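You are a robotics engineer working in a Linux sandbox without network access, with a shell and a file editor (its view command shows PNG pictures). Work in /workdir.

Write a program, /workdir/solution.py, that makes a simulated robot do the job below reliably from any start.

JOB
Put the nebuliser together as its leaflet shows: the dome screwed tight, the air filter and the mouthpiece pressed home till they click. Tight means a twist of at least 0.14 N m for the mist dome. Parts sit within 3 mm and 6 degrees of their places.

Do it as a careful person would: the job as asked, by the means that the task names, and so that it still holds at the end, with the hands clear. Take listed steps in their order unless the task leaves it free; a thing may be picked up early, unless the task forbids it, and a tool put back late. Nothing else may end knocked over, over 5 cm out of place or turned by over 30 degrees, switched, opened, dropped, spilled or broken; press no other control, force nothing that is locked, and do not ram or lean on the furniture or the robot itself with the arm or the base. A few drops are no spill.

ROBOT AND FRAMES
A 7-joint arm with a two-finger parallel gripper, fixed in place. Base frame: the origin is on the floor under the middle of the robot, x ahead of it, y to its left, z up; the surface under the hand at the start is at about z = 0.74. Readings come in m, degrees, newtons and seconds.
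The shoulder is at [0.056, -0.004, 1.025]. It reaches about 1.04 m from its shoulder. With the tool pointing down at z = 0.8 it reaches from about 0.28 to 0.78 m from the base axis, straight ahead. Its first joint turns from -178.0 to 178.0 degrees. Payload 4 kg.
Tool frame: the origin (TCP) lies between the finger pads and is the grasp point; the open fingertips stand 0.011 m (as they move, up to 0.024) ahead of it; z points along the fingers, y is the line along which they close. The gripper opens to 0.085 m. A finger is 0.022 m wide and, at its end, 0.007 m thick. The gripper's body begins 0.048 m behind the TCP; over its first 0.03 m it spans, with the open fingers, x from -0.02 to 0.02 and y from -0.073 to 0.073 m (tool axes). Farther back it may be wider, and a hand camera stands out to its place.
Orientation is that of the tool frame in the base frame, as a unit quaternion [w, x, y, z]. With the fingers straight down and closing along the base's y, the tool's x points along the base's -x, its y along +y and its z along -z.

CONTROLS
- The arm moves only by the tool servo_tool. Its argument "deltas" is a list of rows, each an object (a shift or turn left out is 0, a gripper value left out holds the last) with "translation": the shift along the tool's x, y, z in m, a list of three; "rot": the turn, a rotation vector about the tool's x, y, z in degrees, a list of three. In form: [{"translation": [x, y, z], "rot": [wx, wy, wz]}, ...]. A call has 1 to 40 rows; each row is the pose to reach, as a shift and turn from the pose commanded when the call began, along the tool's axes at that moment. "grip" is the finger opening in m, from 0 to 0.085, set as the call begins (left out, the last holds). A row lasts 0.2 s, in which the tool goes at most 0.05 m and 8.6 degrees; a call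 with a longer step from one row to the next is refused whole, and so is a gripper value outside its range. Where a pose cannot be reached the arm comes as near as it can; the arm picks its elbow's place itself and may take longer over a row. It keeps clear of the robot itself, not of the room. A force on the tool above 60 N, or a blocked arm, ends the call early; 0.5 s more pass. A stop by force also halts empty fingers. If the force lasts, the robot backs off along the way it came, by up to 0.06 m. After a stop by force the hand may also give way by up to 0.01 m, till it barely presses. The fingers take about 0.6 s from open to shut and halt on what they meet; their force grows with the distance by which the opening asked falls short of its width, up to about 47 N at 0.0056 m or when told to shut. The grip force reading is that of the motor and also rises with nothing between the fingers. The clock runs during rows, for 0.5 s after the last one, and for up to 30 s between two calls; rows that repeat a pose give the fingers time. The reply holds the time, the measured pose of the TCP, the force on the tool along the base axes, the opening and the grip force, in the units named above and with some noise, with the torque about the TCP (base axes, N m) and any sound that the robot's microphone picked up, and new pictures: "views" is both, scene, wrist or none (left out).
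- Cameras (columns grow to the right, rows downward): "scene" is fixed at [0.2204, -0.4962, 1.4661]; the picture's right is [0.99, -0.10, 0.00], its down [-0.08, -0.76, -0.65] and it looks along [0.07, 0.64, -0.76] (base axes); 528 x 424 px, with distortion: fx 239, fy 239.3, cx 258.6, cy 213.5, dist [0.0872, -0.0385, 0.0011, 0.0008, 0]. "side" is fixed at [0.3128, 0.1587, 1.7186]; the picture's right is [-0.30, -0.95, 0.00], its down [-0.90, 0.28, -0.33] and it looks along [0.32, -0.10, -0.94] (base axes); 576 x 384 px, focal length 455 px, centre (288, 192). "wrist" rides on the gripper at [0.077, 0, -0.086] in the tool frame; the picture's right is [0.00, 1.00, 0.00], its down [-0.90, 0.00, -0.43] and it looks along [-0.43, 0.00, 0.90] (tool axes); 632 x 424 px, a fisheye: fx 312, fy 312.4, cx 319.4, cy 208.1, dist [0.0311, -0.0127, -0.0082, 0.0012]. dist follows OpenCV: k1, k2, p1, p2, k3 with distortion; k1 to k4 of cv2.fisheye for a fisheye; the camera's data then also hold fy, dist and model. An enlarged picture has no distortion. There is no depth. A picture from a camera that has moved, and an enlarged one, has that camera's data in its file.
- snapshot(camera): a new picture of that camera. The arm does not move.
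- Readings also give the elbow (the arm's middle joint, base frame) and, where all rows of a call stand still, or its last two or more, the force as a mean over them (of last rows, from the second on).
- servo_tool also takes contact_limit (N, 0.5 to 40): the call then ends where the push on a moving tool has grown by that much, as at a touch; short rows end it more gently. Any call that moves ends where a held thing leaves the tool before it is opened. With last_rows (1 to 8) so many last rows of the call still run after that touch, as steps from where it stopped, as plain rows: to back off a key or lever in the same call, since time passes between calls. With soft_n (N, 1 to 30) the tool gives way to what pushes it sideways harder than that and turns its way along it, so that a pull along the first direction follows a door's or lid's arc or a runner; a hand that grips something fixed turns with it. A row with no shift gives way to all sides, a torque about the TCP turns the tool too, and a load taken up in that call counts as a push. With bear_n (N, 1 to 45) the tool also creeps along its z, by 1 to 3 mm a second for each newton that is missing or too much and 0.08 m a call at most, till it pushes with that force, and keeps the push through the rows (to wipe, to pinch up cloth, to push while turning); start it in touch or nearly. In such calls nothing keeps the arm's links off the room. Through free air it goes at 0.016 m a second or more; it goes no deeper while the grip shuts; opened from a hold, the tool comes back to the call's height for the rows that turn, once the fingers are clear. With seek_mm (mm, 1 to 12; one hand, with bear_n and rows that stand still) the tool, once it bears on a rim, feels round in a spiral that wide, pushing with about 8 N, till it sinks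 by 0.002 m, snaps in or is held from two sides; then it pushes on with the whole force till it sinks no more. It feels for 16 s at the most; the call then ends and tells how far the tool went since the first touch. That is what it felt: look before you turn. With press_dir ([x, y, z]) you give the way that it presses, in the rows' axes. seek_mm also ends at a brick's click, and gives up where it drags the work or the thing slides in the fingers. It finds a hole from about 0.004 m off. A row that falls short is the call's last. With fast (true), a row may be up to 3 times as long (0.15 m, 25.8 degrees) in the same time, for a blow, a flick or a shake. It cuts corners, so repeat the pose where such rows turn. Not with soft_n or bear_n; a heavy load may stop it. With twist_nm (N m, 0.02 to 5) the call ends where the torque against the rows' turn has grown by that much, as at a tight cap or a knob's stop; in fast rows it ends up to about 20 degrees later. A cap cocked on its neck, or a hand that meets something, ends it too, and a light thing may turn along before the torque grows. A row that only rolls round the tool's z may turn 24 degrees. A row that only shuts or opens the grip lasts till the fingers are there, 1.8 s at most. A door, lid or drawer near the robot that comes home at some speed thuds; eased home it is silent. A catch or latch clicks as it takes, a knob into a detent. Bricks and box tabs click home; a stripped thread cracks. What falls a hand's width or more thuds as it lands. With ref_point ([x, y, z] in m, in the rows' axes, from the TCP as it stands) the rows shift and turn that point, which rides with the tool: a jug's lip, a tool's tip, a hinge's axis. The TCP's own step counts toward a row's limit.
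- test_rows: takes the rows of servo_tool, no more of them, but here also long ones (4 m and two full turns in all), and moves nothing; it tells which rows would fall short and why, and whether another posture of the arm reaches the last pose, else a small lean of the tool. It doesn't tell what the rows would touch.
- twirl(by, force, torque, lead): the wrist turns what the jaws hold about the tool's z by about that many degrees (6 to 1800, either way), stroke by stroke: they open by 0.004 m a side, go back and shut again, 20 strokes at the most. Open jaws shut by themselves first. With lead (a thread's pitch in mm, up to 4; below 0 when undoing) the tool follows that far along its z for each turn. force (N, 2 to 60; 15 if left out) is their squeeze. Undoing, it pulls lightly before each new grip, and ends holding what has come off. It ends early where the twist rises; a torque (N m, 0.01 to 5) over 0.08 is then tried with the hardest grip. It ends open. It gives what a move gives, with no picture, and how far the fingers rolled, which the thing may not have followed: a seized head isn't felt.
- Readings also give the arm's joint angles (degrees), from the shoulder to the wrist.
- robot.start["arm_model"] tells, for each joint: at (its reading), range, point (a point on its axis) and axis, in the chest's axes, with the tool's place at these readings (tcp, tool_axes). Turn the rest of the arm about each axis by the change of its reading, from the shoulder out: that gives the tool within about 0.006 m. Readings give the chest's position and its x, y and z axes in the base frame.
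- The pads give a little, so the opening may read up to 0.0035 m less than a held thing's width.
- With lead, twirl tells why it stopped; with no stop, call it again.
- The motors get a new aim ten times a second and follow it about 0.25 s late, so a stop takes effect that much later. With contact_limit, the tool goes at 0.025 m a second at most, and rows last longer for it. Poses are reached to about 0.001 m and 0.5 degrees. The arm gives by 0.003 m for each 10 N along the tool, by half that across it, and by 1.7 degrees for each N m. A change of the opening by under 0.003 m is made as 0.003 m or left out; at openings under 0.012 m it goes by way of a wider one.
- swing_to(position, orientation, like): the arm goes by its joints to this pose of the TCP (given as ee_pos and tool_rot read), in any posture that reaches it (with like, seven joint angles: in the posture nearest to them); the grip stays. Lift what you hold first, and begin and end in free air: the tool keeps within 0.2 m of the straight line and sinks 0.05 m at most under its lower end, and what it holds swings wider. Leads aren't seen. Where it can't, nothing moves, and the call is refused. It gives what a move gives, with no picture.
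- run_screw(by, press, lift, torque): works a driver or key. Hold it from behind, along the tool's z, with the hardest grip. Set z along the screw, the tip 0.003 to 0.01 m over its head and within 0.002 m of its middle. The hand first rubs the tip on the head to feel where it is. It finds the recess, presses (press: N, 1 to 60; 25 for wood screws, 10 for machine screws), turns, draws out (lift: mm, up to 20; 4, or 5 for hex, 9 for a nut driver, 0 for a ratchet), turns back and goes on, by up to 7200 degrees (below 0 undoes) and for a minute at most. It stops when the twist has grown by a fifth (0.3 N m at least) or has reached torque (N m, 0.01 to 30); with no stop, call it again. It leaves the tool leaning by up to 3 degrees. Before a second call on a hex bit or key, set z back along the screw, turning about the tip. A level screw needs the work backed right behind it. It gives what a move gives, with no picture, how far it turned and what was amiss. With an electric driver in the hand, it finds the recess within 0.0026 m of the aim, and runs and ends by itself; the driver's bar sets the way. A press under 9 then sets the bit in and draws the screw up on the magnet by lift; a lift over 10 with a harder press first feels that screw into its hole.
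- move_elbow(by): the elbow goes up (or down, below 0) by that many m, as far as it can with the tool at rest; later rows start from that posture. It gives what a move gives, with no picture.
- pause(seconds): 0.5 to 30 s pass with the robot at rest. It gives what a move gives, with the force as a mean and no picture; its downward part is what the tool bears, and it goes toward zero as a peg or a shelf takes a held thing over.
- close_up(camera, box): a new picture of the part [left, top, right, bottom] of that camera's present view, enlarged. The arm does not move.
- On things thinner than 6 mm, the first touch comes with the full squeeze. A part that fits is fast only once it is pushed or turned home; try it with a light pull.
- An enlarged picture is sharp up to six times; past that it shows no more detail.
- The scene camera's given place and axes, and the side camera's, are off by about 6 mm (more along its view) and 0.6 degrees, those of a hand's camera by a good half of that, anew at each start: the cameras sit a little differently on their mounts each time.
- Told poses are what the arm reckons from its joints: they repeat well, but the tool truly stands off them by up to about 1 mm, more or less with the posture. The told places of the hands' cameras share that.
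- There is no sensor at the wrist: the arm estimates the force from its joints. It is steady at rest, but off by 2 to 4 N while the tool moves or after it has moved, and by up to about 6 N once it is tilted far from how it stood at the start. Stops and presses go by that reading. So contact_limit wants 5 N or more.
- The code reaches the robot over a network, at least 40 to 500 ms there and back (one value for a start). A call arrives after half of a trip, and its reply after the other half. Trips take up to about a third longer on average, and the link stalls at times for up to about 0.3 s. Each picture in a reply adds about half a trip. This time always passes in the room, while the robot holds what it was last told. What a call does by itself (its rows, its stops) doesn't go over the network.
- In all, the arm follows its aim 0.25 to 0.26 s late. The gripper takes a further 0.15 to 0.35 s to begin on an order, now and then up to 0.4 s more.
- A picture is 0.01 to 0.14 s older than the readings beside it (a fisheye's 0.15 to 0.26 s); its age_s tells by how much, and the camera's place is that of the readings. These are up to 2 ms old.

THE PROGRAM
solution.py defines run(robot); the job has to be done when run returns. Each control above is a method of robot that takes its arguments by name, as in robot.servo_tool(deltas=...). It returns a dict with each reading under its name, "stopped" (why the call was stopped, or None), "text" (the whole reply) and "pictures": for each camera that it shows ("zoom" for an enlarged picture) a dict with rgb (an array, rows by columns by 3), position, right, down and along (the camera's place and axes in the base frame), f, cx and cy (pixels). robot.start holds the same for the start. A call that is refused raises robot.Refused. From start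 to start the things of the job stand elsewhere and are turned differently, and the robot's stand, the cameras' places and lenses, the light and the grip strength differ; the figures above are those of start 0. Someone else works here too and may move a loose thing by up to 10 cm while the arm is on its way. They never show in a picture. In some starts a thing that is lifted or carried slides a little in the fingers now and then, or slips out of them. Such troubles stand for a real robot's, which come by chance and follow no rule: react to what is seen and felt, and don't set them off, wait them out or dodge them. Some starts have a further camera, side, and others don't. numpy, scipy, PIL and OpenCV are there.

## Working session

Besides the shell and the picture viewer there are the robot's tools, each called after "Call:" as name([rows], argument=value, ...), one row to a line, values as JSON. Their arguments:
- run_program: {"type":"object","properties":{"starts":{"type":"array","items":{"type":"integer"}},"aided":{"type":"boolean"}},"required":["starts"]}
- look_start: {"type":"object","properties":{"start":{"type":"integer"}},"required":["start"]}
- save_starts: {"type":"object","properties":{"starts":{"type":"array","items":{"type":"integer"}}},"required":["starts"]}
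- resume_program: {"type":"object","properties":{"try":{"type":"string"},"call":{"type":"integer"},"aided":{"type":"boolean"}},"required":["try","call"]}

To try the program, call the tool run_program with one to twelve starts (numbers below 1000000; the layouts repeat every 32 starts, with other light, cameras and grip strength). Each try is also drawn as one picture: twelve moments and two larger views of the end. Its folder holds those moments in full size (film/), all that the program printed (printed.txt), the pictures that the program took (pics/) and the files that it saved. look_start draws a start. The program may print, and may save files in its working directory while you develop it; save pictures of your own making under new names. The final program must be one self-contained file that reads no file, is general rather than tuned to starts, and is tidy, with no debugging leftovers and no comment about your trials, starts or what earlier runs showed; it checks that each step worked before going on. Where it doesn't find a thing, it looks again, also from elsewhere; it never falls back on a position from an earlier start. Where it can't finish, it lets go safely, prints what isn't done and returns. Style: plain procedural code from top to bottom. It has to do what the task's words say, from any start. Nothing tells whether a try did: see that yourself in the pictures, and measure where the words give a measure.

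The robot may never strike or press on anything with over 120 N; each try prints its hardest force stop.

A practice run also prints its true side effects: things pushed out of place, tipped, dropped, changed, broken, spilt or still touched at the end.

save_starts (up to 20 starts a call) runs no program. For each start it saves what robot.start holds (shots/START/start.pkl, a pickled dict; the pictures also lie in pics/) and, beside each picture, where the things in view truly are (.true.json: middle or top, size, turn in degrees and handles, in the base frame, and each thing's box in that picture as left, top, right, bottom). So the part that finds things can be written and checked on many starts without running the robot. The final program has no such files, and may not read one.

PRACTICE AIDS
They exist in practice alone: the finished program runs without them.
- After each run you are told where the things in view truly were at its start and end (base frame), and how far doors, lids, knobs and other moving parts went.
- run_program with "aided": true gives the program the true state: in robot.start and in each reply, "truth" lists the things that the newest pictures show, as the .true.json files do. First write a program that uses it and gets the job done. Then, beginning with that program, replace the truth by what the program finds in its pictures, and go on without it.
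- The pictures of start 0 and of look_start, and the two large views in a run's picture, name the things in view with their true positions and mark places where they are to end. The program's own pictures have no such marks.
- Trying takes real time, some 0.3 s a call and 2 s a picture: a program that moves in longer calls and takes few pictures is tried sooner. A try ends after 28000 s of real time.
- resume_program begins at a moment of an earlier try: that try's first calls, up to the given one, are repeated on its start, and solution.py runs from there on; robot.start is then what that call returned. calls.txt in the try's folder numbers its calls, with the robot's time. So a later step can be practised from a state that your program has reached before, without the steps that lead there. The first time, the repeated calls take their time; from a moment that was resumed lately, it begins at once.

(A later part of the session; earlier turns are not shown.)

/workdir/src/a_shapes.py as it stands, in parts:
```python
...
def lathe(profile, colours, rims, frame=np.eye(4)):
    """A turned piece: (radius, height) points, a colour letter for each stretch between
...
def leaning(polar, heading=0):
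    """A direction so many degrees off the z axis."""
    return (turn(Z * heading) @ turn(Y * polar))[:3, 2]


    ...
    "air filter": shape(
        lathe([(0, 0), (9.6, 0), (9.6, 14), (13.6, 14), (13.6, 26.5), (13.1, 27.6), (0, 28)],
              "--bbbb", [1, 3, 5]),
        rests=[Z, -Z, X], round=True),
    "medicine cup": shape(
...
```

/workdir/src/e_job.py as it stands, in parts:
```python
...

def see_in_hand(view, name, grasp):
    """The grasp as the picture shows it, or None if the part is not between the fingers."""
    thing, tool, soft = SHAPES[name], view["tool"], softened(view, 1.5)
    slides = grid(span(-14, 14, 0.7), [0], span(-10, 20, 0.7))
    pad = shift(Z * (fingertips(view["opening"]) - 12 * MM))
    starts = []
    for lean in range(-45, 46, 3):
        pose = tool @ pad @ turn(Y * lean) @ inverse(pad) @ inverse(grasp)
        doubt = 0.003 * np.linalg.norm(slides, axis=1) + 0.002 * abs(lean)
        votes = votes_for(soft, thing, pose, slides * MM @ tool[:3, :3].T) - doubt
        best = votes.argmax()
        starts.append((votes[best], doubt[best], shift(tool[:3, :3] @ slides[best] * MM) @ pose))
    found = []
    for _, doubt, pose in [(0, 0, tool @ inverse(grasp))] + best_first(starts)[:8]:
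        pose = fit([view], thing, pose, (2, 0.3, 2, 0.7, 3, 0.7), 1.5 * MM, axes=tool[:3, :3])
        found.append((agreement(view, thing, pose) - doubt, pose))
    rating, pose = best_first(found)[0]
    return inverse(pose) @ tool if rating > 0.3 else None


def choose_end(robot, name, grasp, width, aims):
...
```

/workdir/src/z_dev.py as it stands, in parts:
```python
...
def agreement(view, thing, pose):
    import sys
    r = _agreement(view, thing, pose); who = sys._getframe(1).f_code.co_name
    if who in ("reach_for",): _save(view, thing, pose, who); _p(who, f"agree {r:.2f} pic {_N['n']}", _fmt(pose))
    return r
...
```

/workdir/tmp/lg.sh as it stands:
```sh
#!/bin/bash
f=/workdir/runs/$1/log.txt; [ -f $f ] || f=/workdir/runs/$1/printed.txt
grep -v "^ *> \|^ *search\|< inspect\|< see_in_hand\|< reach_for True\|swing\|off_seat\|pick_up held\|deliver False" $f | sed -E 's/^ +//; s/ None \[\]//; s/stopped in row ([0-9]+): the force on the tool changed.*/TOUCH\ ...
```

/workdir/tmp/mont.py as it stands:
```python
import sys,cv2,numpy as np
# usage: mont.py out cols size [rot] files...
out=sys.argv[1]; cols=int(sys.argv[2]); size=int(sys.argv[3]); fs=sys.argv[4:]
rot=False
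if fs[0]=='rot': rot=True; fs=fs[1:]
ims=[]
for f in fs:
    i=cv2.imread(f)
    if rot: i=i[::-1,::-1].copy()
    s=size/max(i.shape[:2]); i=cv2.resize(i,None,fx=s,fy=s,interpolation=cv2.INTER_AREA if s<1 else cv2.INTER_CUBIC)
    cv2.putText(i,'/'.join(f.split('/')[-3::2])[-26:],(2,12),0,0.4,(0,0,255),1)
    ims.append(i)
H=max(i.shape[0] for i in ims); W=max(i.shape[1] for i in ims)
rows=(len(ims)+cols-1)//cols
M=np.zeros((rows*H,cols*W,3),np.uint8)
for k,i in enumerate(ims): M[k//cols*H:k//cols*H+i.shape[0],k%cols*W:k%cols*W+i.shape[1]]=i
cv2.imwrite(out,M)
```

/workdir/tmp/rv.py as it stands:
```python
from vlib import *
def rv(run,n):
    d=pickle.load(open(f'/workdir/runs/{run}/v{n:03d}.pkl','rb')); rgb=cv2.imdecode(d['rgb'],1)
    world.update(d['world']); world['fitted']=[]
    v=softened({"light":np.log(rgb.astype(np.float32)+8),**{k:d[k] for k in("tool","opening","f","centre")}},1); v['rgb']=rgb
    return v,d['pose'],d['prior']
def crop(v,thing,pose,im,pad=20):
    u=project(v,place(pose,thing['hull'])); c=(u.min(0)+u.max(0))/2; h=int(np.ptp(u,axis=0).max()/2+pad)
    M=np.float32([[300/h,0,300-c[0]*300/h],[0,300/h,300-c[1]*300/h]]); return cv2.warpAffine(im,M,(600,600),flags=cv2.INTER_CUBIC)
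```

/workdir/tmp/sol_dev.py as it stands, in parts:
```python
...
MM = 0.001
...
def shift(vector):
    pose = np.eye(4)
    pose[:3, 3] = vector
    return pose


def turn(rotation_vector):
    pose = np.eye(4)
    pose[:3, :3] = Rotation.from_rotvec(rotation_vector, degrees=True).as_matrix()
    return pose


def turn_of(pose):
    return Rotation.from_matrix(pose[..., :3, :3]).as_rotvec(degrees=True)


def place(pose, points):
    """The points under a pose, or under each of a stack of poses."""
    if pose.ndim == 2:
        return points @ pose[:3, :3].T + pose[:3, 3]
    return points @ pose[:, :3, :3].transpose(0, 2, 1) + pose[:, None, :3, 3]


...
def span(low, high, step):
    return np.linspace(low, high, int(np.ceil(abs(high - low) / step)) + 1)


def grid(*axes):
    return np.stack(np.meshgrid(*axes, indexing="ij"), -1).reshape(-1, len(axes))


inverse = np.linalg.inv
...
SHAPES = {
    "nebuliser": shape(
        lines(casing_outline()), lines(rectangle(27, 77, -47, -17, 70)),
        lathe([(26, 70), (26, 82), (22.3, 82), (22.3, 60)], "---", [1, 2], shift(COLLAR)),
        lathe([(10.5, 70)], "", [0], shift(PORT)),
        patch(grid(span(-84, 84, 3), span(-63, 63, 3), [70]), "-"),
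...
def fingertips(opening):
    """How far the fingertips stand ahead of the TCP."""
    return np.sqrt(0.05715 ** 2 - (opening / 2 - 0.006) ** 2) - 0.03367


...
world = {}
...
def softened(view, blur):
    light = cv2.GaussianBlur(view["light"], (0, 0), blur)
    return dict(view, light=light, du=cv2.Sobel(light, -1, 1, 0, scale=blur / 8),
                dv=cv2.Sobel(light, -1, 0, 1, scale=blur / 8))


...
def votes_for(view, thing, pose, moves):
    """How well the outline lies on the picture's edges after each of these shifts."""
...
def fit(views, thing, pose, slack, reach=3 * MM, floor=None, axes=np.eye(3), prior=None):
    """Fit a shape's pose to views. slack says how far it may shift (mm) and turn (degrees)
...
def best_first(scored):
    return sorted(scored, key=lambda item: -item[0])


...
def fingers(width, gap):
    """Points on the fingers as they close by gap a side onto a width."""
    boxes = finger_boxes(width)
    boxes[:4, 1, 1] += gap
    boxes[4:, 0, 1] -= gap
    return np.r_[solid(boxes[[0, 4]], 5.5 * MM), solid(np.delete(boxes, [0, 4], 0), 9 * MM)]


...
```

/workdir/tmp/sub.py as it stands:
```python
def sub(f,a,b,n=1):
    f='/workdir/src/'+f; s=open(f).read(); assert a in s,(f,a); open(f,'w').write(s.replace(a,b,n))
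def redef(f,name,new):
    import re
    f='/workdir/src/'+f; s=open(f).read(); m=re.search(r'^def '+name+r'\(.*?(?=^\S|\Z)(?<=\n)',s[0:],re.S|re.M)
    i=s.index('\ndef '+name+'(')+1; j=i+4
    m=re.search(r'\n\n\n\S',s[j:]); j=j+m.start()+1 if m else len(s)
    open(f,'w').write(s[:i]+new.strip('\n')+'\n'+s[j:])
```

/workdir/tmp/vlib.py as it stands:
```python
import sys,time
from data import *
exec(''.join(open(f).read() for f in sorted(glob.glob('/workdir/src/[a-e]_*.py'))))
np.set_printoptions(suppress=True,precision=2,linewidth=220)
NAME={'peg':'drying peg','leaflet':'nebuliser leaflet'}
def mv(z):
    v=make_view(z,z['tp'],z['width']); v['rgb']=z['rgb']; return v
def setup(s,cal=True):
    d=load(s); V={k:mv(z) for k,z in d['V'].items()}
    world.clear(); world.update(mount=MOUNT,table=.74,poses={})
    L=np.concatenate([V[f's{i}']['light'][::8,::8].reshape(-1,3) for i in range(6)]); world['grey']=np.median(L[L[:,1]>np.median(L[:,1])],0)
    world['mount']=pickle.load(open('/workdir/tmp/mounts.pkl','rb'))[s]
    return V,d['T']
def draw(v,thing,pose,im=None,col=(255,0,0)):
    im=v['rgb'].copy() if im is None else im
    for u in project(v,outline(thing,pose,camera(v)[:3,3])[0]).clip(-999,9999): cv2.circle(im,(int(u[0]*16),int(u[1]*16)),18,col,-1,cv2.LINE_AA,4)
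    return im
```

```bash
cd /workdir/tmp; export OMP_NUM_THREADS=1; python - <<'E'
from sub import *
sub('a_shapes.py','''        lathe([(0, 0), (9.6, 0), (9.6, 14), (13.6, 14), (13.6, 26.5), (13.1, 27.6), (0, 28)],
              "--bbbb", [1, 3, 5]),
        rests=[Z, -Z, X], round=True),''','''        lathe([(0, 0), (8.6, 0), (9.8, 1.2), (9.8, 14), (13.6, 14), (13.6, 26.3), (12.8, 27.7), (0, 28)],
              "---bbbb", [1, 4, 6]),
        rests=[Z, -Z, X, leaning(75.6)], round=True),''')
E
cat t17.py | head -40; cd ..; ls runs/025_start0 | head -30; for r in runs/025_*; do grep -h "^ *hand agree" $r/printed.txt | sed "s|^ *|$(basename $r) |"; done | head -130
```

```text
from rv import *
def mk(p):
    return shape(lathe([(0, 0), (p['r0'], 0), (p['r1'], p['z1']), (p['r1'], p['z2']), (p['r2'], p['z2']), (p['r2'], 26.3), (p['r3'], p['z3']), (0, 28)],"---bbbb", [1, 3, 4, 6]),rests=[Z], round=True)
p=dict(r0=8.6,r1=9.8,z1=2,z2=14,r2=13.6,r3=13.0,z3=27.6)
D=[]
for n in (14,15,16,18,19,20,30,31,32,17,33,36):
    v,pose,_=rv('025_start0',n); D.append([[v],pose])
world['poses']={}
def ev(th,refit):
    t=0
    for d in D:
        if refit: d[1]=fit(d[0],th,d[1],(5,5,5,5,5,5),1.5*MM)
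        for v in d[0]:
            pts,tg=outline(th,d[1],camera(v)[:3,3]); sh=in_sight(v,th,pts); pts,tg=pts[sh],tg[sh]
            px=project(v,pts); nr=unit(project(v,pts+1e-4*tg)-px)[:,::-1]*(1,-1)
            sl,al=edge_strength(v,px[:,None],nr); t+=(al*sl/(sl+.02)).mean()
    return t
for it in range(5):
    print(it,ev(mk(p),True),{k:round(x,2) for k,x in p.items()},flush=True)
    for k in p:
        c=[(ev(mk({**p,k:p[k]+e}),False),e) for e in (-.6,-.3,-.1,0,.1,.3,.6)]; p[k]+=max(c)[1]
print([round(agreement(vs[0],mk(p),pose),2) for vs,pose in D])
calls.txt
d001_mouthpiece.jpg
d002_mouthpiece.jpg
d003_nebuliser.jpg
d004_nebuliser.jpg
d005_air_filter.jpg
d006_air_filter.jpg
d007_reach_for.jpg
d008_air_filter.jpg
d009_air_filter.jpg
d010_air_filter.jpg
d011_air_filter.jpg
d012_mouthpiece.jpg
d013_mouthpiece.jpg
d014_air_filter.jpg
d015_air_filter.jpg
d016_reach_for.jpg
d017_hand.jpg
d018_air_filter.jpg
d019_air_filter.jpg
d020_reach_for.jpg
d021_hand.jpg
d022_hand.jpg
d023_hand.jpg
d024_air_filter.jpg
d025_air_filter.jpg
d026_air_filter.jpg
d027_air_filter.jpg
d028_mouthpiece.jpg
d029_mouthpiece.jpg
025_start0 hand agree 0.81 pic 17 moved [-1.3 -0.1  1.9] [ 0.1 -0.3 -0.1]
025_start0 hand agree 0.65 pic 21 moved [ 5.2  0.1 -2.5] [-0.1 36.5 -0.1]
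025_start0 hand agree 0.67 pic 22 moved [5.7 0.2 0.4] [-0.1 26.2 -0.1]
025_start0 hand agree 0.07 pic 23 moved [0. 0. 0.] [-0.  0. -0.]
025_start0 hand agree 0.77 pic 33 moved [-0.6 -0.   1.1] [0.1 1.6 0.1]
025_start0 hand agree 0.83 pic 37 moved [-0.5 -0.1  1. ] [-0.  -0.4 -0. ]
025_start0 hand agree 0.95 pic 43 moved [-1.1 -0.2  0.9] [ 0.1 -0.6  0. ]
025_start0 hand agree 0.88 pic 49 moved [ 0.9 -0.1 -0.3] [ 0.1 -1.7  0. ]
025_start0 hand agree 0.92 pic 55 moved [ 0.2  0.1 -0.5] [ 0.6 -0.3  0.7]
025_start0 hand agree 0.71 pic 59 moved [ 0.2 -0.1  0.9] [ 0.2 -1.9  0. ]
025_start0 hand agree 0.81 pic 72 moved [ 0.  -0.1  0.7] [-0.4  0.5 -0.4]
025_start0 hand agree 0.78 pic 87 moved [-1.3 -0.1  0.2] [ 0.1  3.4 -0. ]
025_start0 hand agree 0.78 pic 91 moved [ 0.2 -0.1  0.6] [-0.   0.9  0. ]
025_start1 hand agree 0.86 pic 10 moved [-1.  -0.   1.1] [ 0.1 -0.4  0. ]
025_start1 hand agree 0.91 pic 16 moved [-0.6 -0.   1.1] [ 0.2 -0.1  0. ]
025_start1 hand agree 0.84 pic 22 moved [-1.2 -0.1  0.2] [ 0.   0.7 -0. ]
025_start1 hand agree 0.88 pic 28 moved [-1.4 -0.  -0.8] [ 0.  -1.1 -0.1]
025_start1 hand agree 0.90 pic 32 moved [-0.8 -0.1 -0.1] [-0.2 -0.5 -0.3]
025_start1 hand agree 0.79 pic 36 moved [ 0.  -0.1 -1.9] [-0.1  0.6  0. ]
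025_start1 hand agree 0.49 pic 49 moved [-0.2  0.3  0.3] [-0.1  1.1 -0. ]
025_start1 hand agree 0.90 pic 53 moved [0.4 0.4 0.8] [0.8 0.2 1.1]
025_start1 hand agree 0.75 pic 57 moved [ 0.7 -0.  -0.5] [ 0.   1.5 -0.1]
025_start10 hand agree 0.87 pic 6 moved [ 1.6 -0.  -6.1] [ -0.  -30.8  -0. ]
025_start10 hand agree 0.96 pic 7 moved [-1.3 -0.1 -2.4] [ -0.1 -11.3  -0. ]
025_start10 hand agree 0.91 pic 8 moved [ 0.2 -0.  -0.3] [-0.   0.2 -0. ]
025_start10 hand agree 0.87 pic 9 moved [-0.   0.   0.1] [0.  0.1 0. ]
025_start10 hand agree 0.91 pic 10 moved [1.  0.  1.8] [0.  8.7 0. ]
025_start10 hand agree 0.89 pic 11 moved [ 0.2 -0.  -0.3] [-0.  -0.1 -0. ]
025_start10 hand agree 0.91 pic 12 moved [-0.5  0.  -0.5] [ 0.  -3.1  0. ]
025_start10 hand agree 0.91 pic 13 moved [-0.2  0.  -0.9] [ 0.  -3.2  0. ]
025_start10 hand agree 0.82 pic 17 moved [-2.6  0.   0.5] [ 0.  -0.5  0. ]
025_start10 hand agree 0.87 pic 21 moved [ 2.2 -0.  -7.3] [ -0.  -30.1  -0. ]
025_start10 hand agree 0.93 pic 22 moved [0.8 0.  2.1] [0.  2.8 0. ]
025_start10 hand agree 0.86 pic 23 moved [-0.1 -0.   1.2] [-0.   4.1 -0. ]
025_start10 hand agree 0.89 pic 24 moved [-0.6 -0.  -1. ] [-0.  -6.1 -0. ]
025_start10 hand agree 0.95 pic 25 moved [ 0.1  0.  -0.2] [ 0.  -0.2  0. ]
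025_start10 hand agree 0.91 pic 26 moved [0.6 0.  0.2] [0.  2.7 0. ]
025_start10 hand agree 0.66 pic 32 moved [-1.  -0.1  0. ] [ 0.  -0.7 -0. ]
025_start10 hand agree 0.79 pic 36 moved [-6.7 -0.1  9.4] [ 0.  14.4  0. ]
025_start10 hand agree 0.87 pic 37 moved [-2.6 -0.1  3.4] [-0.1 -3.5 -0.1]
025_start11 hand agree 0.74 pic 6 moved [-1.  -0.1  0.5] [-0.  -1.3  0. ]
025_start11 hand agree 0.53 pic 12 moved [-1.1 -0.1  1.2] [-0.  -0.5 -0. ]
025_start11 hand agree 0.89 pic 18 moved [-0.4 -0.  -0.6] [ 0.2  0.2 -0. ]
025_start11 hand agree 0.87 pic 24 moved [ 0.3 -0.1 -0.5] [-0.1  0.4 -0.3]
025_start11 hand agree 0.71 pic 28 moved [ 1.   0.1 -1.2] [ 0.2 -0.4  0. ]
025_start11 hand agree 0.78 pic 39 moved [-0.3  0.3  1.6] [ 0.1 -1.9  0.4]
025_start11 hand agree 0.87 pic 43 moved [0.3 0.3 0.4] [0.4 0.3 0.9]
025_start11 hand agree 0.90 pic 47 moved [-0.6 -0.1  0.7] [-0.   0.4 -0. ]
025_start12 hand agree 0.84 pic 6 moved [-1.3 -0.   2.7] [ 0.  -0.1  0. ]
025_start12 hand agree 0.81 pic 12 moved [-0.2 -0.   1.7] [-0.2 -1.2 -0. ]
025_start12 hand agree 0.88 pic 18 moved [0.4 0.1 0.2] [0.2 0.3 0. ]
025_start12 hand agree 0.64 pic 24 moved [2.2 0.1 3.3] [ 0.2 -4.2  0.2]
025_start12 hand agree 0.79 pic 28 moved [-1.4  0.1 -0.3] [-0.1  0.3 -0. ]
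025_start12 hand agree 0.81 pic 39 moved [-1.  -0.   1.2] [ 0.2 -0.7  0. ]
025_start12 hand agree 0.85 pic 43 moved [ 0.5 -0.   8.4] [-0.  12.1 -0. ]
025_start12 hand agree 0.80 pic 44 moved [-1.2 -0.  -7.1] [  0.  -11.5   0. ]
025_start12 hand agree 0.81 pic 45 moved [ 1.6 -0.   7.6] [ 0.  12.7  0. ]
025_start12 hand agree 0.80 pic 46 moved [-2.   0.  -3.9] [-0.  -8.7 -0. ]
025_start12 hand agree 0.77 pic 47 moved [ 0.1 -0.1 -3.1] [ 0.  -3.9  0.2]
025_start3 hand agree 0.76 pic 6 moved [-0.9 -0.   2.5] [ 0.1 -0.4  0. ]
025_start3 hand agree 0.90 pic 17 moved [-2.7 -0.   2.2] [ 0.  -1.3  0. ]
025_start3 hand agree 0.91 pic 23 moved [-0.8  0.   0.9] [0.  0.5 0. ]
025_start3 hand agree 0.65 pic 29 moved [-0.2 -0.4  0.5] [-0.2  0.3 -0.5]
025_start3 hand agree 0.76 pic 33 moved [ 0.9 -0.  -1.3] [ 0.1 -0.5  0. ]
025_start3 hand agree 0.85 pic 44 moved [ 0.1 -0.   0.2] [-0.1 -0.2 -0.1]
025_start3 hand agree 0.61 pic 45 moved [-7.3  0.4  5.7] [-0.1  2.5  0.9]
025_start3 hand agree 0.74 pic 46 moved [-0.1  0.1  0.3] [-0.  -0.4  0.5]
025_start3 hand agree 0.84 pic 50 moved [-0.   0.   1.4] [ 0.1 -0.2  0. ]
025_start3 hand agree 0.71 pic 54 moved [-0.4 -0.   0.2] [-0.1  0.5 -0.1]
025_start4 hand agree 0.83 pic 8 moved [-0.7 -0.1  1.4] [-0.1 -1.  -0. ]
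025_start4 hand agree 0.87 pic 9 moved [ 2.4 -0.  -6.8] [ -0.  -24.8  -0. ]
025_start4 hand agree 0.92 pic 10 moved [-1.3  0.1 -2.2] [  0.  -12.5   0. ]
025_start4 hand agree 0.93 pic 11 moved [ 0.7 -0.  -0. ] [-0.   3.4 -0. ]
025_start4 hand agree 0.85 pic 12 moved [ 0.2  0.  -0.3] [0.  0.2 0. ]
025_start4 hand agree 0.89 pic 13 moved [-0. -0. -1.] [-0.  -2.8 -0. ]
025_start4 hand agree 0.91 pic 14 moved [2.9 0.  0.7] [ 0.  12.9  0. ]
025_start4 hand agree 0.91 pic 15 moved [-2.1  0.   0.7] [ 0.  -6.2  0. ]
025_start4 hand agree 0.78 pic 19 moved [-0.8 -0.1  1.3] [ 0.1 -0.8  0. ]
025_start4 hand agree 0.87 pic 25 moved [-0.6 -0.1  1.7] [ 0.1 -0.6  0. ]
025_start4 hand agree 0.82 pic 31 moved [-0.9 -0.1  6.4] [ 0.1  0.6 -0. ]
025_start4 hand agree 0.83 pic 32 moved [ 0.1 -0.1 -0.1] [ 0.   0.1 -0. ]
025_start4 hand agree 0.04 pic 38 moved [0. 0. 0.] [0. 0. 0.]
025_start4 hand agree 0.79 pic 44 moved [ 1.2 -0.   6.3] [-0.  -0.2  0.1]
025_start4 hand agree 0.84 pic 45 moved [-0. -0.  0.] [-0. -0.  0.]
025_start4 hand agree 0.81 pic 49 moved [2.1 0.2 2.9] [ 0.2 -3.2  0.3]
025_start4 hand agree 0.80 pic 58 moved [ 1.  -0.1 -0.8] [ 0.2 -0.2  0. ]
025_start4 hand agree 0.78 pic 69 moved [0.1 0.2 0.5] [0.1 0.2 0.4]
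025_start4 hand agree 0.82 pic 73 moved [0.3 0.2 1.5] [ 0.5 -0.   0.6]
025_start4 hand agree 0.82 pic 77 moved [-0.2 -0.1 -0.5] [-0.1  0.  -0.1]
025_start5 hand agree 0.86 pic 6 moved [ 0.6  0.  -4.7] [  0.  -37.6   0. ]
025_start5 hand agree 0.87 pic 7 moved [ 0.3  0.  -0.3] [0.  0.9 0. ]
025_start5 hand agree 0.80 pic 8 moved [ 0.3 -0.  -0. ] [0.  0.3 0. ]
025_start5 hand agree 0.85 pic 9 moved [1.3 0.1 0.2] [0.1 6.  0.1]
025_start5 hand agree 0.89 pic 10 moved [1.  0.  0.6] [0.  5.4 0. ]
025_start5 hand agree 0.84 pic 11 moved [-0.1  0.  -0. ] [ 0.  -0.5  0. ]
025_start5 hand agree 0.86 pic 12 moved [-0.4 -0.   0.7] [0.  1.8 0. ]
025_start5 hand agree 0.79 pic 13 moved [ 0.7 -0.  -0.7] [-0.  -0.6 -0. ]
025_start5 hand agree 0.76 pic 17 moved [-0.4 -0.1  0.8] [-0.   0.5  0. ]
025_start5 hand agree 0.73 pic 23 moved [-1.4 -0.1  0.9] [-0.2 -0.5 -0. ]
025_start5 hand agree 0.90 pic 29 moved [-1.9 -0.1  1.2] [ 0.1  1.7 -0. ]
025_start5 hand agree 0.79 pic 35 moved [-0.  -0.1  0.4] [ 0.  -0.9 -0.1]
025_start5 hand agree 0.82 pic 39 moved [ 1.2 -0.2 -0.2] [-0.3  0.  -0.3]
025_start5 hand agree 0.79 pic 43 moved [ 0.9  0.1 -1. ] [ 0.4 -0.3  0. ]
025_start5 hand agree 0.81 pic 54 moved [-2.1 -0.1  0.3] [ 0.1  2.1 -0.2]
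025_start5 hand agree 0.72 pic 58 moved [-0.   0.2  0.2] [-0.2 -7.1  0.2]
025_start5 hand agree 0.76 pic 59 moved [0.  0.  1.1] [0.2 1.8 0.2]
025_start5 hand agree 0.87 pic 63 moved [-0.1 -0.1 -0.4] [0.2 0.2 0. ]
025_start6 hand agree 0.75 pic 6 moved [-1.8 -0.   1.9] [ 0.  -0.4  0. ]
025_start6 hand agree 0.85 pic 14 moved [-0.6 -0.   0.7] [-0.2  0.4  0. ]
025_start6 hand agree 0.84 pic 20 moved [ 0.2 -0.   1.6] [-0.   0.2 -0. ]
025_start6 hand agree 0.83 pic 26 moved [ 0.2 -0.   0.6] [ 0.  -0.2 -0.2]
025_start6 hand agree 0.90 pic 30 moved [-0.  -0.1  0.5] [-0.1 -0.2 -0.1]
025_start6 hand agree 0.79 pic 34 moved [-0.   0.  -0.8] [ 0.5 -0.3  0. ]
025_start6 hand agree 0.73 pic 45 moved [-0.5 -0.2  1.6] [ 0.2  1.9 -0.5]
025_start6 hand agree 0.72 pic 53 moved [-0.3 -0.   0.8] [ 0.1  0.8 -0.1]
025_start7 hand agree 0.76 pic 6 moved [-2.2 -0.1  2.9] [-0.1 -2.1 -0. ]
025_start7 hand agree 0.75 pic 7 moved [-0.  -0.   0.2] [-0.1  0.6 -0. ]
025_start7 hand agree 0.79 pic 8 moved [ 0.2 -0.  -0.5] [-0.  -0.1 -0. ]
025_start7 hand agree 0.76 pic 9 moved [-0.1 -0.   0.3] [0.  0.1 0. ]
025_start7 hand agree 0.76 pic 10 moved [ 0.1 -0.   1.9] [0.  0.1 0. ]
025_start7 hand agree 0.87 pic 11 moved [ 0.2  0.1 -0.3] [0.1 0.8 0. ]
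025_start7 hand agree 0.74 pic 15 moved [-1.5 -0.1  6.1] [-0.  -1.8  0. ]
025_start7 hand agree 0.78 pic 16 moved [-0.4 -0.1  0.6] [-0.   0.4 -0. ]
025_start7 hand agree 0.77 pic 17 moved [-0.2 -0.   0.3] [0.  0.1 0. ]
025_start7 hand agree 0.76 pic 18 moved [-0.1 -0.   0.1] [ 0.   2.1 -0. ]
025_start7 hand agree 0.75 pic 19 moved [ 0.  -0.1 -0.7] [ 0.   0.5 -0. ]
025_start7 hand agree 0.82 pic 20 moved [0.7 0.1 2.2] [ 0.   0.7 -0. ]
025_start7 hand agree 0.79 pic 24 moved [-1.3 -0.1  1.5] [-0.  -2.4 -0. ]
025_start7 hand agree 0.76 pic 30 moved [-1.8 -0.1  2. ] [-0.  -0.3  0. ]
025_start7 hand agree 0.88 pic 36 moved [-1.5 -0.   0.7] [ 0.2 -0.6 -0. ]
```

```bash
cd /workdir; export OMP_NUM_THREADS=1; python tmp/mont.py tmp/m.png 4 400 runs/025_start10/d006_hand.jpg runs/025_start10/d021_hand.jpg runs/025_start4/d008_hand.jpg runs/025_start4/d009_hand.jpg runs/025_start5/d006_hand.jpg runs/025_start0/d021_hand.jpg runs/025_start0/d022_hand.jpg runs/025_start10/d036_hand.jpg runs/025_start12/d043_hand.jpg runs/025_start12/d044_hand.jpg runs/025_start7/d006_hand.jpg runs/025_start3/d045_hand.jpg
```

```text
(no output)
```

View /workdir/tmp/m.png

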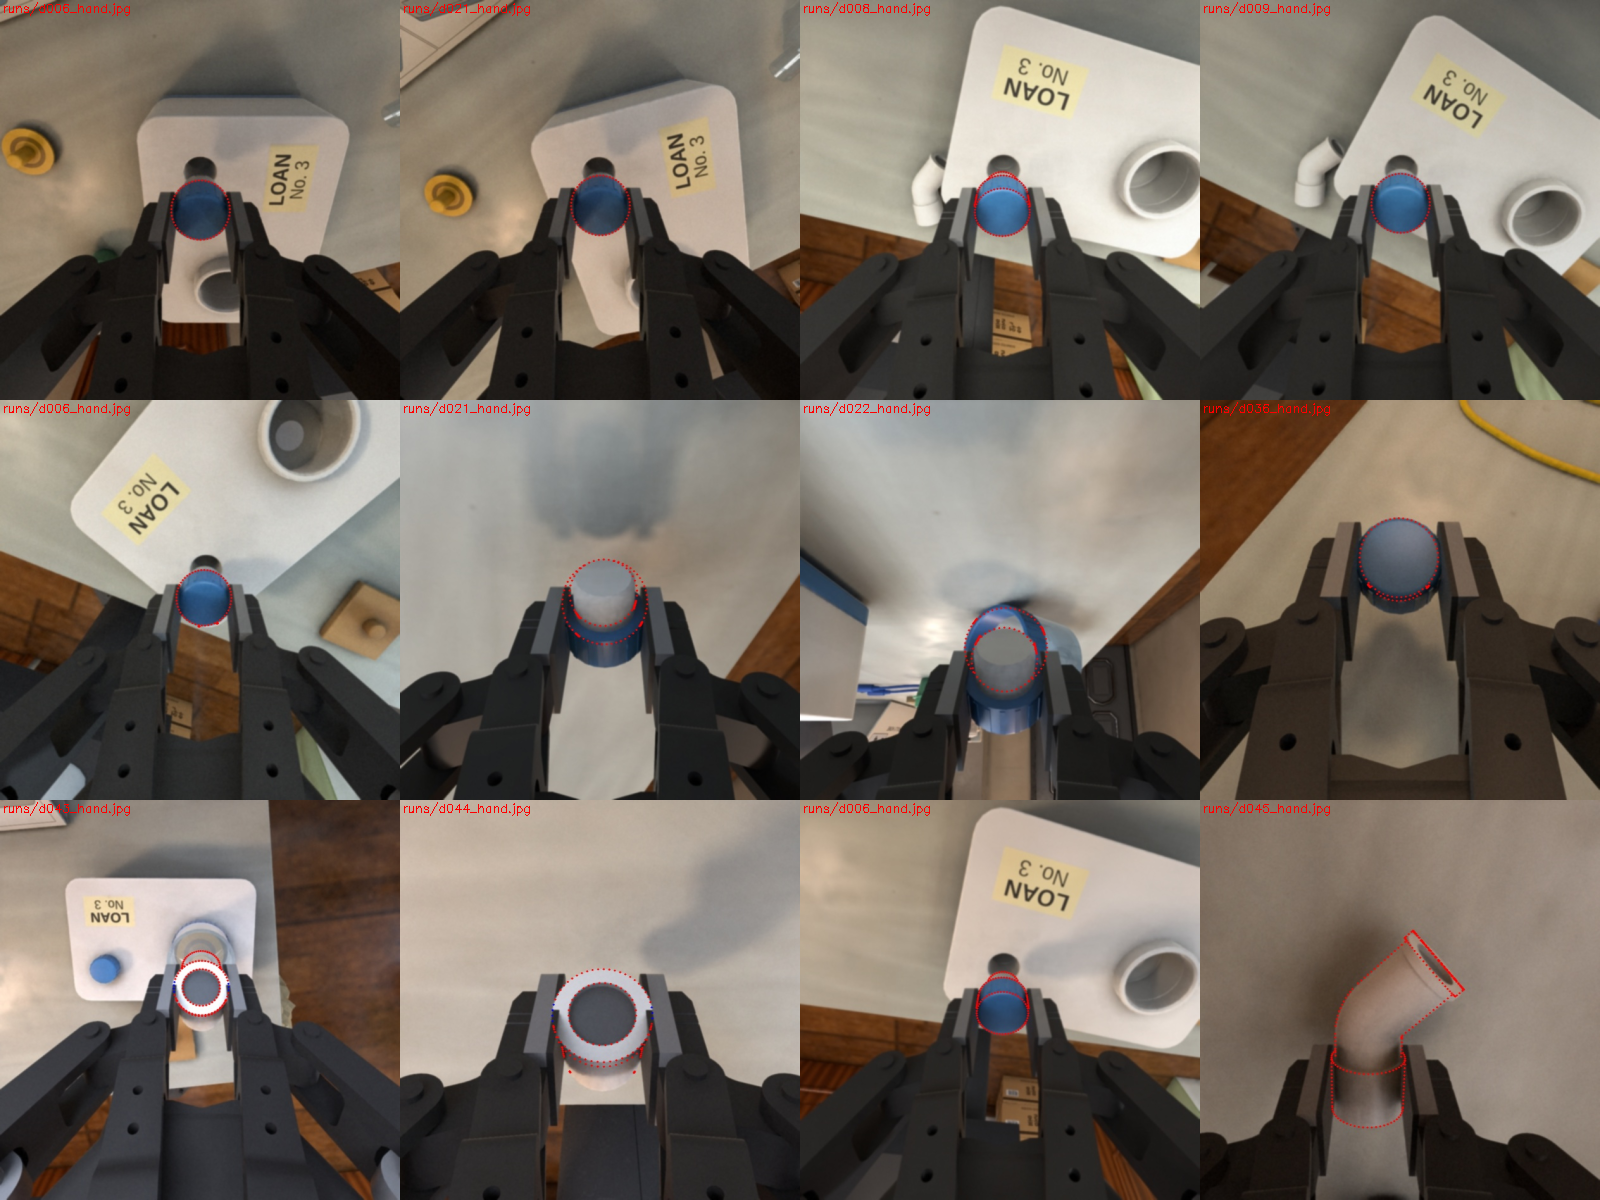

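```bash
cd /workdir/tmp; export OMP_NUM_THREADS=1; cat > t18.py <<'E'
from rv import *
import re,sys
def handviews(pat):
    out=[]
    for r in sorted(glob.glob('/workdir/runs/'+pat)):
        f=r+'/log.txt' if os.path.exists(r+'/log.txt') else r+'/printed.txt'
        name=None
        for l in open(f):
            m=re.match(r' *> see_in_hand (.*)',l)
            if m: name=m.group(1).strip()
            m=re.match(r' *hand agree ([\d.]+) pic (\d+) moved (.*)',l)
            if m: out.append((os.path.basename(r),int(m.group(2)),name,float(m.group(1)),m.group(3)))
    return out
import os
if __name__=='__main__':
    H=handviews('025_*'); k=int(sys.argv[1])
    for run,n,name,ag,mv_ in H[k::2]:
        v,p,prior=rv(run,n); world['poses'].pop(name,None); th=SHAPES[name]
        g=see_in_hand(v,name,prior)
        if g is None: print(run,n,name,'NONE','was',ag); continue
        d=(place(inverse(g),th['middle'])-place(inverse(prior),th['middle']))*1000; t=turn_of(inverse(g)@prior)
        if np.abs(d).max()>3 or np.abs(t).max()>3: print(run,n,name,f"{agreement(v,th,v['tool']@inverse(g)):.2f}",d.round(1),t.round(1),'was',ag,mv_,flush=True)
E
python - <<'E'
from sub import *
redef('e_job.py','see_in_hand','''
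def see_in_hand(view, name, grasp):
    """The grasp as the picture shows it, or None if the part is not between the fingers."""
    thing, tool, soft = SHAPES[name], view["tool"], softened(view, 1.5)
    slides = grid(span(-14, 14, 0.7), [0], span(-10, 20, 0.7))
    pad = shift(Z * (fingertips(view["opening"]) - 12 * MM))
    starts = []
    for lean in range(-30, 31, 3):
        pose = tool @ pad @ turn(Y * lean) @ inverse(pad) @ inverse(grasp)
        doubt = 0.004 * np.linalg.norm(slides, axis=1) + 0.008 * abs(lean)
        votes = votes_for(soft, thing, pose, slides * MM @ tool[:3, :3].T) - doubt
        best = votes.argmax()
        starts.append((votes[best], doubt[best], shift(tool[:3, :3] @ slides[best] * MM) @ pose))
    found = []
    for _, doubt, pose in [(0, 0, tool @ inverse(grasp))] + best_first(starts)[:8]:
        pose = fit([view], thing, pose, (2, 0.3, 2, 0.7, 1, 0.7), 1.5 * MM, axes=tool[:3, :3])
        found.append((agreement(view, thing, pose) - doubt, pose))
    rating, pose = best_first(found)[0]
    return inverse(pose) @ tool if rating > 0.3 else None
''')
E
(python t18.py 0 > o0.txt & python t18.py 1 > o1.txt; wait); sort -V o0.txt o1.txt
```

```text
025_start0 22 air filter 0.52 [ 1.9 -0.2 -5.1] [-0.1 -3.1 -0.1] was 0.67 [5.7 0.2 0.4] [-0.1 26.2 -0.1]
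025_start0 23 air filter NONE was 0.07
025_start3 45 mouthpiece 0.59 [-7.3  0.4  5.6] [-0.1  3.1  0.8] was 0.61 [-7.3  0.4  5.7] [-0.1  2.5  0.9]
025_start4 8 air filter 0.81 [ 0.4 -0.1  0.2] [-0.   3.2 -0. ] was 0.83 [-0.7 -0.1  1.4] [-0.1 -1.  -0. ]
025_start4 10 air filter 0.91 [ 3.2  0.  -4.1] [0. 0. 0.] was 0.92 [-1.3  0.1 -2.2] [  0.  -12.5   0. ]
025_start4 11 air filter 0.91 [ 2.1 -0.  -3.2] [-0.   0.1 -0. ] was 0.93 [ 0.7 -0.  -0. ] [-0.   3.4 -0. ]
025_start4 19 air filter 0.81 [-0.1 -0.1  0.6] [-0.   3.1 -0. ] was 0.78 [-0.8 -0.1  1.3] [ 0.1 -0.8  0. ]
025_start4 31 mist baffle 0.81 [-0.9 -0.1  6.5] [ 0.1  0.2 -0. ] was 0.82 [-0.9 -0.1  6.4] [ 0.1  0.6 -0. ]
025_start4 38 mist dome NONE was 0.04
025_start4 44 mist dome 0.79 [ 1.2 -0.   6.3] [-0.  -0.2  0.1] was 0.79 [ 1.2 -0.   6.3] [-0.  -0.2  0.1]
025_start5 6 air filter 0.82 [ 0.1 -0.1  4. ] [-0.   2.9 -0. ] was 0.86 [ 0.6  0.  -4.7] [  0.  -37.6   0. ]
025_start5 7 air filter 0.89 [ 2.6  0.1 -2.6] [0. 3. 0.] was 0.87 [ 0.3  0.  -0.3] [0.  0.9 0. ]
025_start5 10 air filter 0.88 [ 0.1  0.  -2.4] [ 0.  -5.9  0. ] was 0.89 [1.  0.  0.6] [0.  5.4 0. ]
025_start5 12 air filter 0.88 [ 0.1  0.  -1.3] [ 0. -3.  0.] was 0.86 [-0.4 -0.   0.7] [0.  1.8 0. ]
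025_start5 13 air filter 0.88 [ 0.1 -0.  -2.9] [-0. -9. -0.] was 0.79 [ 0.7 -0.  -0.7] [-0.  -0.6 -0. ]
025_start7 9 air filter 0.81 [ 0.3  0.  -0.1] [ 0.  3. -0.] was 0.76 [-0.1 -0.   0.3] [0.  0.1 0. ]
025_start7 10 air filter 0.84 [ 0.6 -0.   1.3] [0. 3. 0.] was 0.76 [ 0.1 -0.   1.9] [0.  0.1 0. ]
025_start7 15 air filter 0.79 [-1.9 -0.1  6.7] [-0.   0.4  0. ] was 0.74 [-1.5 -0.1  6.1] [-0.  -1.8  0. ]
025_start8 8 air filter 0.89 [ 2.9  0.  -3. ] [0. 3. 0.] was 0.89 [-1.2 -0.  -0.3] [-0.  -5.4 -0. ]
025_start8 10 air filter 0.85 [ 1.7 -0.  -0.3] [-0.  6. -0.] was 0.87 [ 0.2  0.  -0.2] [0. 0. 0.]
025_start8 22 air filter 0.89 [ 0.7  0.  -1.8] [ 0.  -3.1  0. ] was 0.86 [ 0.4  0.  -0.5] [ 0.  -0.4  0. ]
025_start8 23 air filter 0.89 [ 0.5  0.  -1.8] [ 0.  -3.1  0. ] was 0.92 [-0.7 -0.   0.5] [ 0.  -0.5  0. ]
025_start8 37 air filter 0.91 [ 1.6  0.1 -3.2] [ 0.1 -3.   0. ] was 0.93 [-0.4  0.   0.5] [ 0. -0.  0.]
025_start8 38 air filter 0.91 [ 1.5 -0.  -2.8] [ 0. -3.  0.] was 0.91 [ 0.8 -0.  -1. ] [-0.  -0.7 -0. ]
025_start8 39 air filter 0.93 [ 0.2 -0.  -1.3] [-0.  -3.1 -0. ] was 0.91 [-0.3  0.  -0.1] [ 0.  -0.5  0. ]
025_start8 51 air filter 0.81 [-1.2  0.   1.6] [ 0. -3.  0.] was 0.76 [-1.2 -0.   2. ] [-0.1 -1.2 -0. ]
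025_start10 8 air filter 0.93 [ 2.4  0.  -1.2] [0. 6. 0.] was 0.91 [ 0.2 -0.  -0.3] [-0.   0.2 -0. ]
025_start10 9 air filter 0.94 [ 2.2 -0.  -0.9] [-0.  6. -0.] was 0.87 [-0.   0.   0.1] [0.  0.1 0. ]
025_start10 10 air filter 0.93 [ 2.2  0.  -0.9] [0. 6. 0.] was 0.91 [1.  0.  1.8] [0.  8.7 0. ]
025_start10 11 air filter 0.94 [ 1.2 -0.  -2.9] [-0. -3. -0.] was 0.89 [ 0.2 -0.  -0.3] [-0.  -0.1 -0. ]
025_start10 22 air filter 0.94 [ 0.6 -0.  -1. ] [-0.  -5.9 -0. ] was 0.93 [0.8 0.  2.1] [0.  2.8 0. ]
025_start10 24 air filter 0.86 [ 1.2  0.  -3.5] [ 0. -6.  0.] was 0.89 [-0.6 -0.  -1. ] [-0.  -6.1 -0. ]
025_start10 36 air filter 0.71 [-4.2  0.   7.4] [ 0. 18.  0.] was 0.79 [-6.7 -0.1  9.4] [ 0.  14.4  0. ]
025_start12 6 air filter 0.83 [ 0.1 -0.   1. ] [0.1 3.1 0. ] was 0.84 [-1.3 -0.   2.7] [ 0.  -0.1  0. ]
025_start12 24 mist dome 0.63 [2.2 0.1 3.3] [ 0.1 -4.1  0.2] was 0.64 [2.2 0.1 3.3] [ 0.2 -4.2  0.2]
025_start12 43 mouthpiece 0.80 [-1.3 -0.1  5.5] [-0.1  5.1 -0.1] was 0.85 [ 0.5 -0.   8.4] [-0.  12.1 -0. ]
025_start12 46 mouthpiece 0.79 [-1.8  0.  -2.6] [ 0.  -6.6  0. ] was 0.8 [-2.   0.  -3.9] [-0.  -8.7 -0. ]
```

```bash
cd /workdir/tmp; export OMP_NUM_THREADS=1; python - <<'E'
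from sub import *
sub('e_job.py','doubt = 0.004 * np.linalg.norm(slides, axis=1) + 0.008 * abs(lean)','doubt = 0.06 + 0.003 * np.linalg.norm(slides, axis=1) + 0.007 * abs(lean)')
sub('e_job.py','(2, 0.3, 2, 0.7, 1, 0.7), 1.5 * MM','(2, 0.3, 2, 0.7, 1.5, 0.7), 1.5 * MM')
E
sed -i 's/if np.abs(d).max()>3 or np.abs(t).max()>3:/if np.abs(d).max()>2.5 or np.abs(t).max()>2.5:/' t18.py
(python t18.py 0 > o0.txt & python t18.py 1 > o1.txt; wait); sort -V o0.txt o1.txt
```

```text
025_start0 22 air filter 0.54 [ 1.  -0.2 -3.8] [-0.1 -1.4 -0.1] was 0.67 [5.7 0.2 0.4] [-0.1 26.2 -0.1]
025_start0 23 air filter NONE was 0.07
025_start3 17 medicine cup 0.90 [-2.6 -0.   2.2] [ 0.  -1.1  0. ] was 0.9 [-2.7 -0.   2.2] [ 0.  -1.3  0. ]
025_start3 45 mouthpiece 0.60 [-7.3  0.4  5.6] [-0.1  3.1  0.8] was 0.61 [-7.3  0.4  5.7] [-0.1  2.5  0.9]
025_start4 10 air filter 0.91 [ 3.2  0.  -4.1] [0. 0. 0.] was 0.92 [-1.3  0.1 -2.2] [  0.  -12.5   0. ]
025_start4 31 mist baffle 0.81 [-0.9 -0.1  6.5] [ 0.1  0.5 -0. ] was 0.82 [-0.9 -0.1  6.4] [ 0.1  0.6 -0. ]
025_start4 38 mist dome NONE was 0.04
025_start4 44 mist dome 0.79 [ 1.2 -0.   6.3] [-0.  -0.2  0.1] was 0.79 [ 1.2 -0.   6.3] [-0.  -0.2  0.1]
025_start4 49 mist dome 0.82 [2.1 0.2 2.9] [ 0.2 -3.2  0.3] was 0.81 [2.1 0.2 2.9] [ 0.2 -3.2  0.3]
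025_start5 6 air filter 0.82 [ 0.1 -0.1  4. ] [-0.   2.8 -0. ] was 0.86 [ 0.6  0.  -4.7] [  0.  -37.6   0. ]
025_start5 13 air filter 0.88 [ 0.1 -0.  -2.9] [-0. -9. -0.] was 0.79 [ 0.7 -0.  -0.7] [-0.  -0.6 -0. ]
025_start7 15 air filter 0.80 [-1.9 -0.1  6.7] [-0.   0.9  0. ] was 0.74 [-1.5 -0.1  6.1] [-0.  -1.8  0. ]
025_start8 22 air filter 0.89 [ 0.7  0.  -1.8] [ 0.  -3.2  0. ] was 0.86 [ 0.4  0.  -0.5] [ 0.  -0.4  0. ]
025_start8 23 air filter 0.89 [ 0.5  0.  -1.8] [ 0.  -3.1  0. ] was 0.92 [-0.7 -0.   0.5] [ 0.  -0.5  0. ]
025_start8 37 air filter 0.91 [ 1.6  0.1 -3.2] [ 0.1 -3.   0. ] was 0.93 [-0.4  0.   0.5] [ 0. -0.  0.]
025_start8 38 air filter 0.93 [ 1.5 -0.  -2.9] [ 0.  -3.1  0. ] was 0.91 [ 0.8 -0.  -1. ] [-0.  -0.7 -0. ]
025_start8 69 mist dome 0.77 [-1.3  0.1  2.5] [-0.   0.2 -0. ] was 0.77 [-1.3  0.1  2.5] [-0.   0.2 -0. ]
025_start10 8 air filter 0.93 [ 2.4  0.  -1.2] [0. 6. 0.] was 0.91 [ 0.2 -0.  -0.3] [-0.   0.2 -0. ]
025_start10 9 air filter 0.94 [ 2.2 -0.  -0.9] [-0.  6. -0.] was 0.87 [-0.   0.   0.1] [0.  0.1 0. ]
025_start10 36 air filter 0.71 [-4.2  0.   7.4] [ 0. 18.  0.] was 0.79 [-6.7 -0.1  9.4] [ 0.  14.4  0. ]
025_start10 37 air filter 0.89 [-0.   0.2 -0. ] [ 0.1 -3.4  0.1] was 0.87 [-2.6 -0.1  3.4] [-0.1 -3.5 -0.1]
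025_start12 24 mist dome 0.65 [2.2 0.1 3.3] [ 0.2 -4.2  0.3] was 0.64 [2.2 0.1 3.3] [ 0.2 -4.2  0.2]
025_start12 46 mouthpiece 0.84 [-2.1  0.  -3.7] [-0.  -8.4 -0. ] was 0.8 [-2.   0.  -3.9] [-0.  -8.7 -0. ]
```

```bash
cd /workdir; tmp/lg.sh 025_start10 | tail -42; cat tmp/t9.py; grep -h "left the tool" runs/025_*/printed.txt | cut -c1-250 | head
```

```text
! 162 [0.6174,0.1974,0.781] F [-0.2,1.9,0] w 0.0264 TOUCH6
! 163 [0.6166,0.1982,0.7807] F [1.7,-0.2,0.3] w 0.0264 TOUCH4
< choose_end (<[620. 210. 740.] z[0,0,1.0] x[1.0,0,0]>,0.0080,False)
! 168 move_elbow [0.6089,0.2172,0.7929] F [0.5,1.7,-1.8] w 0.0264
hand agree 0.86 pic 23 moved [-0.1 -0.   1.2] [-0.   4.1 -0. ]
! 171 [0.6088,0.2166,0.7816] F [0.5,0.8,1.6] w 0.0264 TOUCH7
! 172 [0.609,0.2167,0.7816] F [1.8,0.5,0.7] w 0.0264 TOUCH5
< choose_end (<[620. 210. 740.] z[0,0,1.0] x[1.0,0,0]>,0.0080,False)
hand agree 0.89 pic 24 moved [-0.6 -0.  -1. ] [-0.  -6.1 -0. ]
< choose_end (<[620. 210. 740.] z[0,0,1.0] x[-0.26,0.97,0]>,0.0080,False)
! 180 move_elbow [0.6161,0.1964,0.7929] F [1.0,1.5,-0.1] w 0.0264
hand agree 0.95 pic 25 moved [ 0.1  0.  -0.2] [ 0.  -0.2  0. ]
! 183 [0.617,0.1969,0.7801] F [1.5,0.4,-0.4] w 0.0264 TOUCH9
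! 184 [0.6169,0.1972,0.7801] F [2.5,1.2,-0.5] w 0.0264 TOUCH5
< choose_end (<[620. 210. 740.] z[0,0,1.0] x[-0.26,0.97,0]>,0.0080,False)
hand agree 0.91 pic 26 moved [0.6 0.  0.2] [0.  2.7 0. ]
! 190 [0.6162,0.1964,0.7812] F [0.6,1.2,0.3] w 0.0264 TOUCH6
! 191 [0.6169,0.1965,0.7811] F [-0.7,0.6,0.9] w 0.0264 TOUCH5
< choose_end (<[620. 210. 740.] z[0,0,1.0] x[1.0,0,0]>,0.0080,False)
! 194 [0.6144,0.2046,0.8044] F [0.3,0.7,-1.3] w 0.0192 stopped in row 11: the held thing left the tool; the commanded pose is []
seen air filter 0.02 pic 28 <[614.4 204.6 740. ] z[0,0,1.0] x[1.0,0,0]>
< find_all None
seen air filter 0.85 pic 30 <[653.1 280.2 768. ] z[0,0,-1.0] x[-1.0,-0.01,0]>
< choose_move (<[ 9.6 -0.  -0.1] z[-0.5,0,0.87] x[0.87,0,0.5]>,0.0272,0.0080)
reach_for agree 0.77 pic 31 <[655.6 280.6 768. ] z[0,0,-1.0] x[-1.0,-0.01,0]>
< choose_end (<[507.  277.9 753.6] z[-0.5,0.87,0] x[0,0,1.0]>,0.0080,False)
! 237 move_elbow [0.5074,0.2786,0.7857] F [1.2,2.2,0] w 0.0264
hand agree 0.66 pic 32 moved [-1.  -0.1  0. ] [ 0.  -0.7 -0. ]
seen air filter 0.84 pic 34 <[507.8 278.6 754.4] z[-0.52,0.86,-0.03] x[-0.02,0.03,1.0]>
< choose_move (<[14.5 -0.  28.8] z[-0.87,0,-0.5] x[-0.5,0,0.87]>,0.0272,0.0080)
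reach_for agree 0.91 pic 35 <[508.8 278.2 754. ] z[-0.52,0.85,-0.02] x[-0.01,0.01,1.0]>
< choose_end (<[500. 290. 740.] z[0,0,1.0] x[0.5,-0.87,0]>,0.0080,False)
hand agree 0.79 pic 36 moved [-6.7 -0.1  9.4] [ 0.  14.4  0. ]
< choose_end (<[510. 230. 740.] z[0,0,1.0] x[0.5,-0.87,0]>,0.0080,False)
hand agree 0.87 pic 37 moved [-2.6 -0.1  3.4] [-0.1 -3.5 -0.1]
seen air filter 0.02 pic 39 <[509.7 229.6 737.7] z[0,0,1.0] x[0.5,-0.87,0]>
< find_all None
seen air filter 0.87 pic 41 <[541.6 169.6 768. ] z[0,0,-1.0] x[-1.0,0.01,0]>
< choose_move None
< fit_part False
! 302 [0.557,0.1747,1.0932] F [0.8,1.9,-0.6] w 0.0432 None ['OOR: row 7 (row 7: joint 6 at its end; short by 0.027 m and 1.0 degrees)']
Not done: air filter,medicine cup,mist baffle,mist dome,mouthpiece
from vlib import *
cv2.setNumThreads(1)
for s in map(int,sys.argv[1:]):
    V,T=setup(s); world['poses']=pickle.load(open(f'poses{s}.pkl','rb')); world['plain']=plain_table([V[f's{i}'] for i in range(6)]); world['fitted']=[]
    b=world['poses']['mist baffle']; world['poses']['mist baffle']=resting(SHAPES['mist baffle'],Z,0,np.array(T['mist baffle']['centre']),TABLE)
    line=f'{s:2d}'; t0=time.time()
    for name in PARTS:
        set_pose(name,world['poses'][name]); line+=f' |{name[-3:]}'
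        for k in range(4):
            map_heights(name); pose=world['poses'][name]
            for n,aim in enumerate(aims_for(name)):
                M=moves(name,pose,aim)
                if M: break
            if not M: line+=' NONE'; break
            c,g,w,e=M[0]; lv=tightness((pose@g)[None],w,way_back(name,g,w))[0]
            line+=f' {"HSLL"[n]}{c:.1f}(w{w*1000:.0f} {tilt_of(pose@g):.0f}/{tilt_of(e@g):.0f}{"t"*lv})'; set_pose(name,e)
            if aim['home']: break
        world['poses'][name]=seat_of(name)
    print(line,f'{time.time()-t0:.0f}s',flush=True)
    ! 58 servo_tool [0.6342, 0.1649, 0.8283] F [1.8, 1.5, 2.7] w 0.0192 q [31, 49, 28, 77, -25, 55, 3] stopped in row 8: the held thing left the tool; the commanded pose is  []
    ! 498 servo_tool [0.6339, 0.1258, 0.8817] F [0.1, 0.5, 1.0] w 0.0164 q [32, 40, 30, 86, -20, 47, -6] stopped in row 11: the held thing left the tool; the commanded pose is ['heard: thud']
    ! 101 servo_tool [0.6167, 0.1981, 0.7864] F [-0.7, 1.1, 1.9] w 0.0196 q [-16, 56, -28, 94, -35, 28, 107] stopped in row 5: the held thing left the tool; the commanded pose is  []
    ! 194 servo_tool [0.6144, 0.2046, 0.8044] F [0.3, 0.7, -1.3] w 0.0192 q [20, 43, 6, 97, -28, 24, 41] stopped in row 11: the held thing left the tool; the commanded pose is []
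    ! 98 servo_tool [0.6476, -0.2898, 0.85] F [-0.3, -1.8, -1.4] w 0.0394 q [-20, 49, 14, 69, -15, 52, 15] stopped in row 16: the held thing left the tool; the commanded pose is []
    ! 228 servo_tool [0.674, -0.1341, 0.8549] F [-0.8, -1.3, -0.4] w 0.0528 q [-14, 51, -3, 63, 2, 63, 24] stopped in row 7: the held thing left the tool; the commanded pose is  []
```

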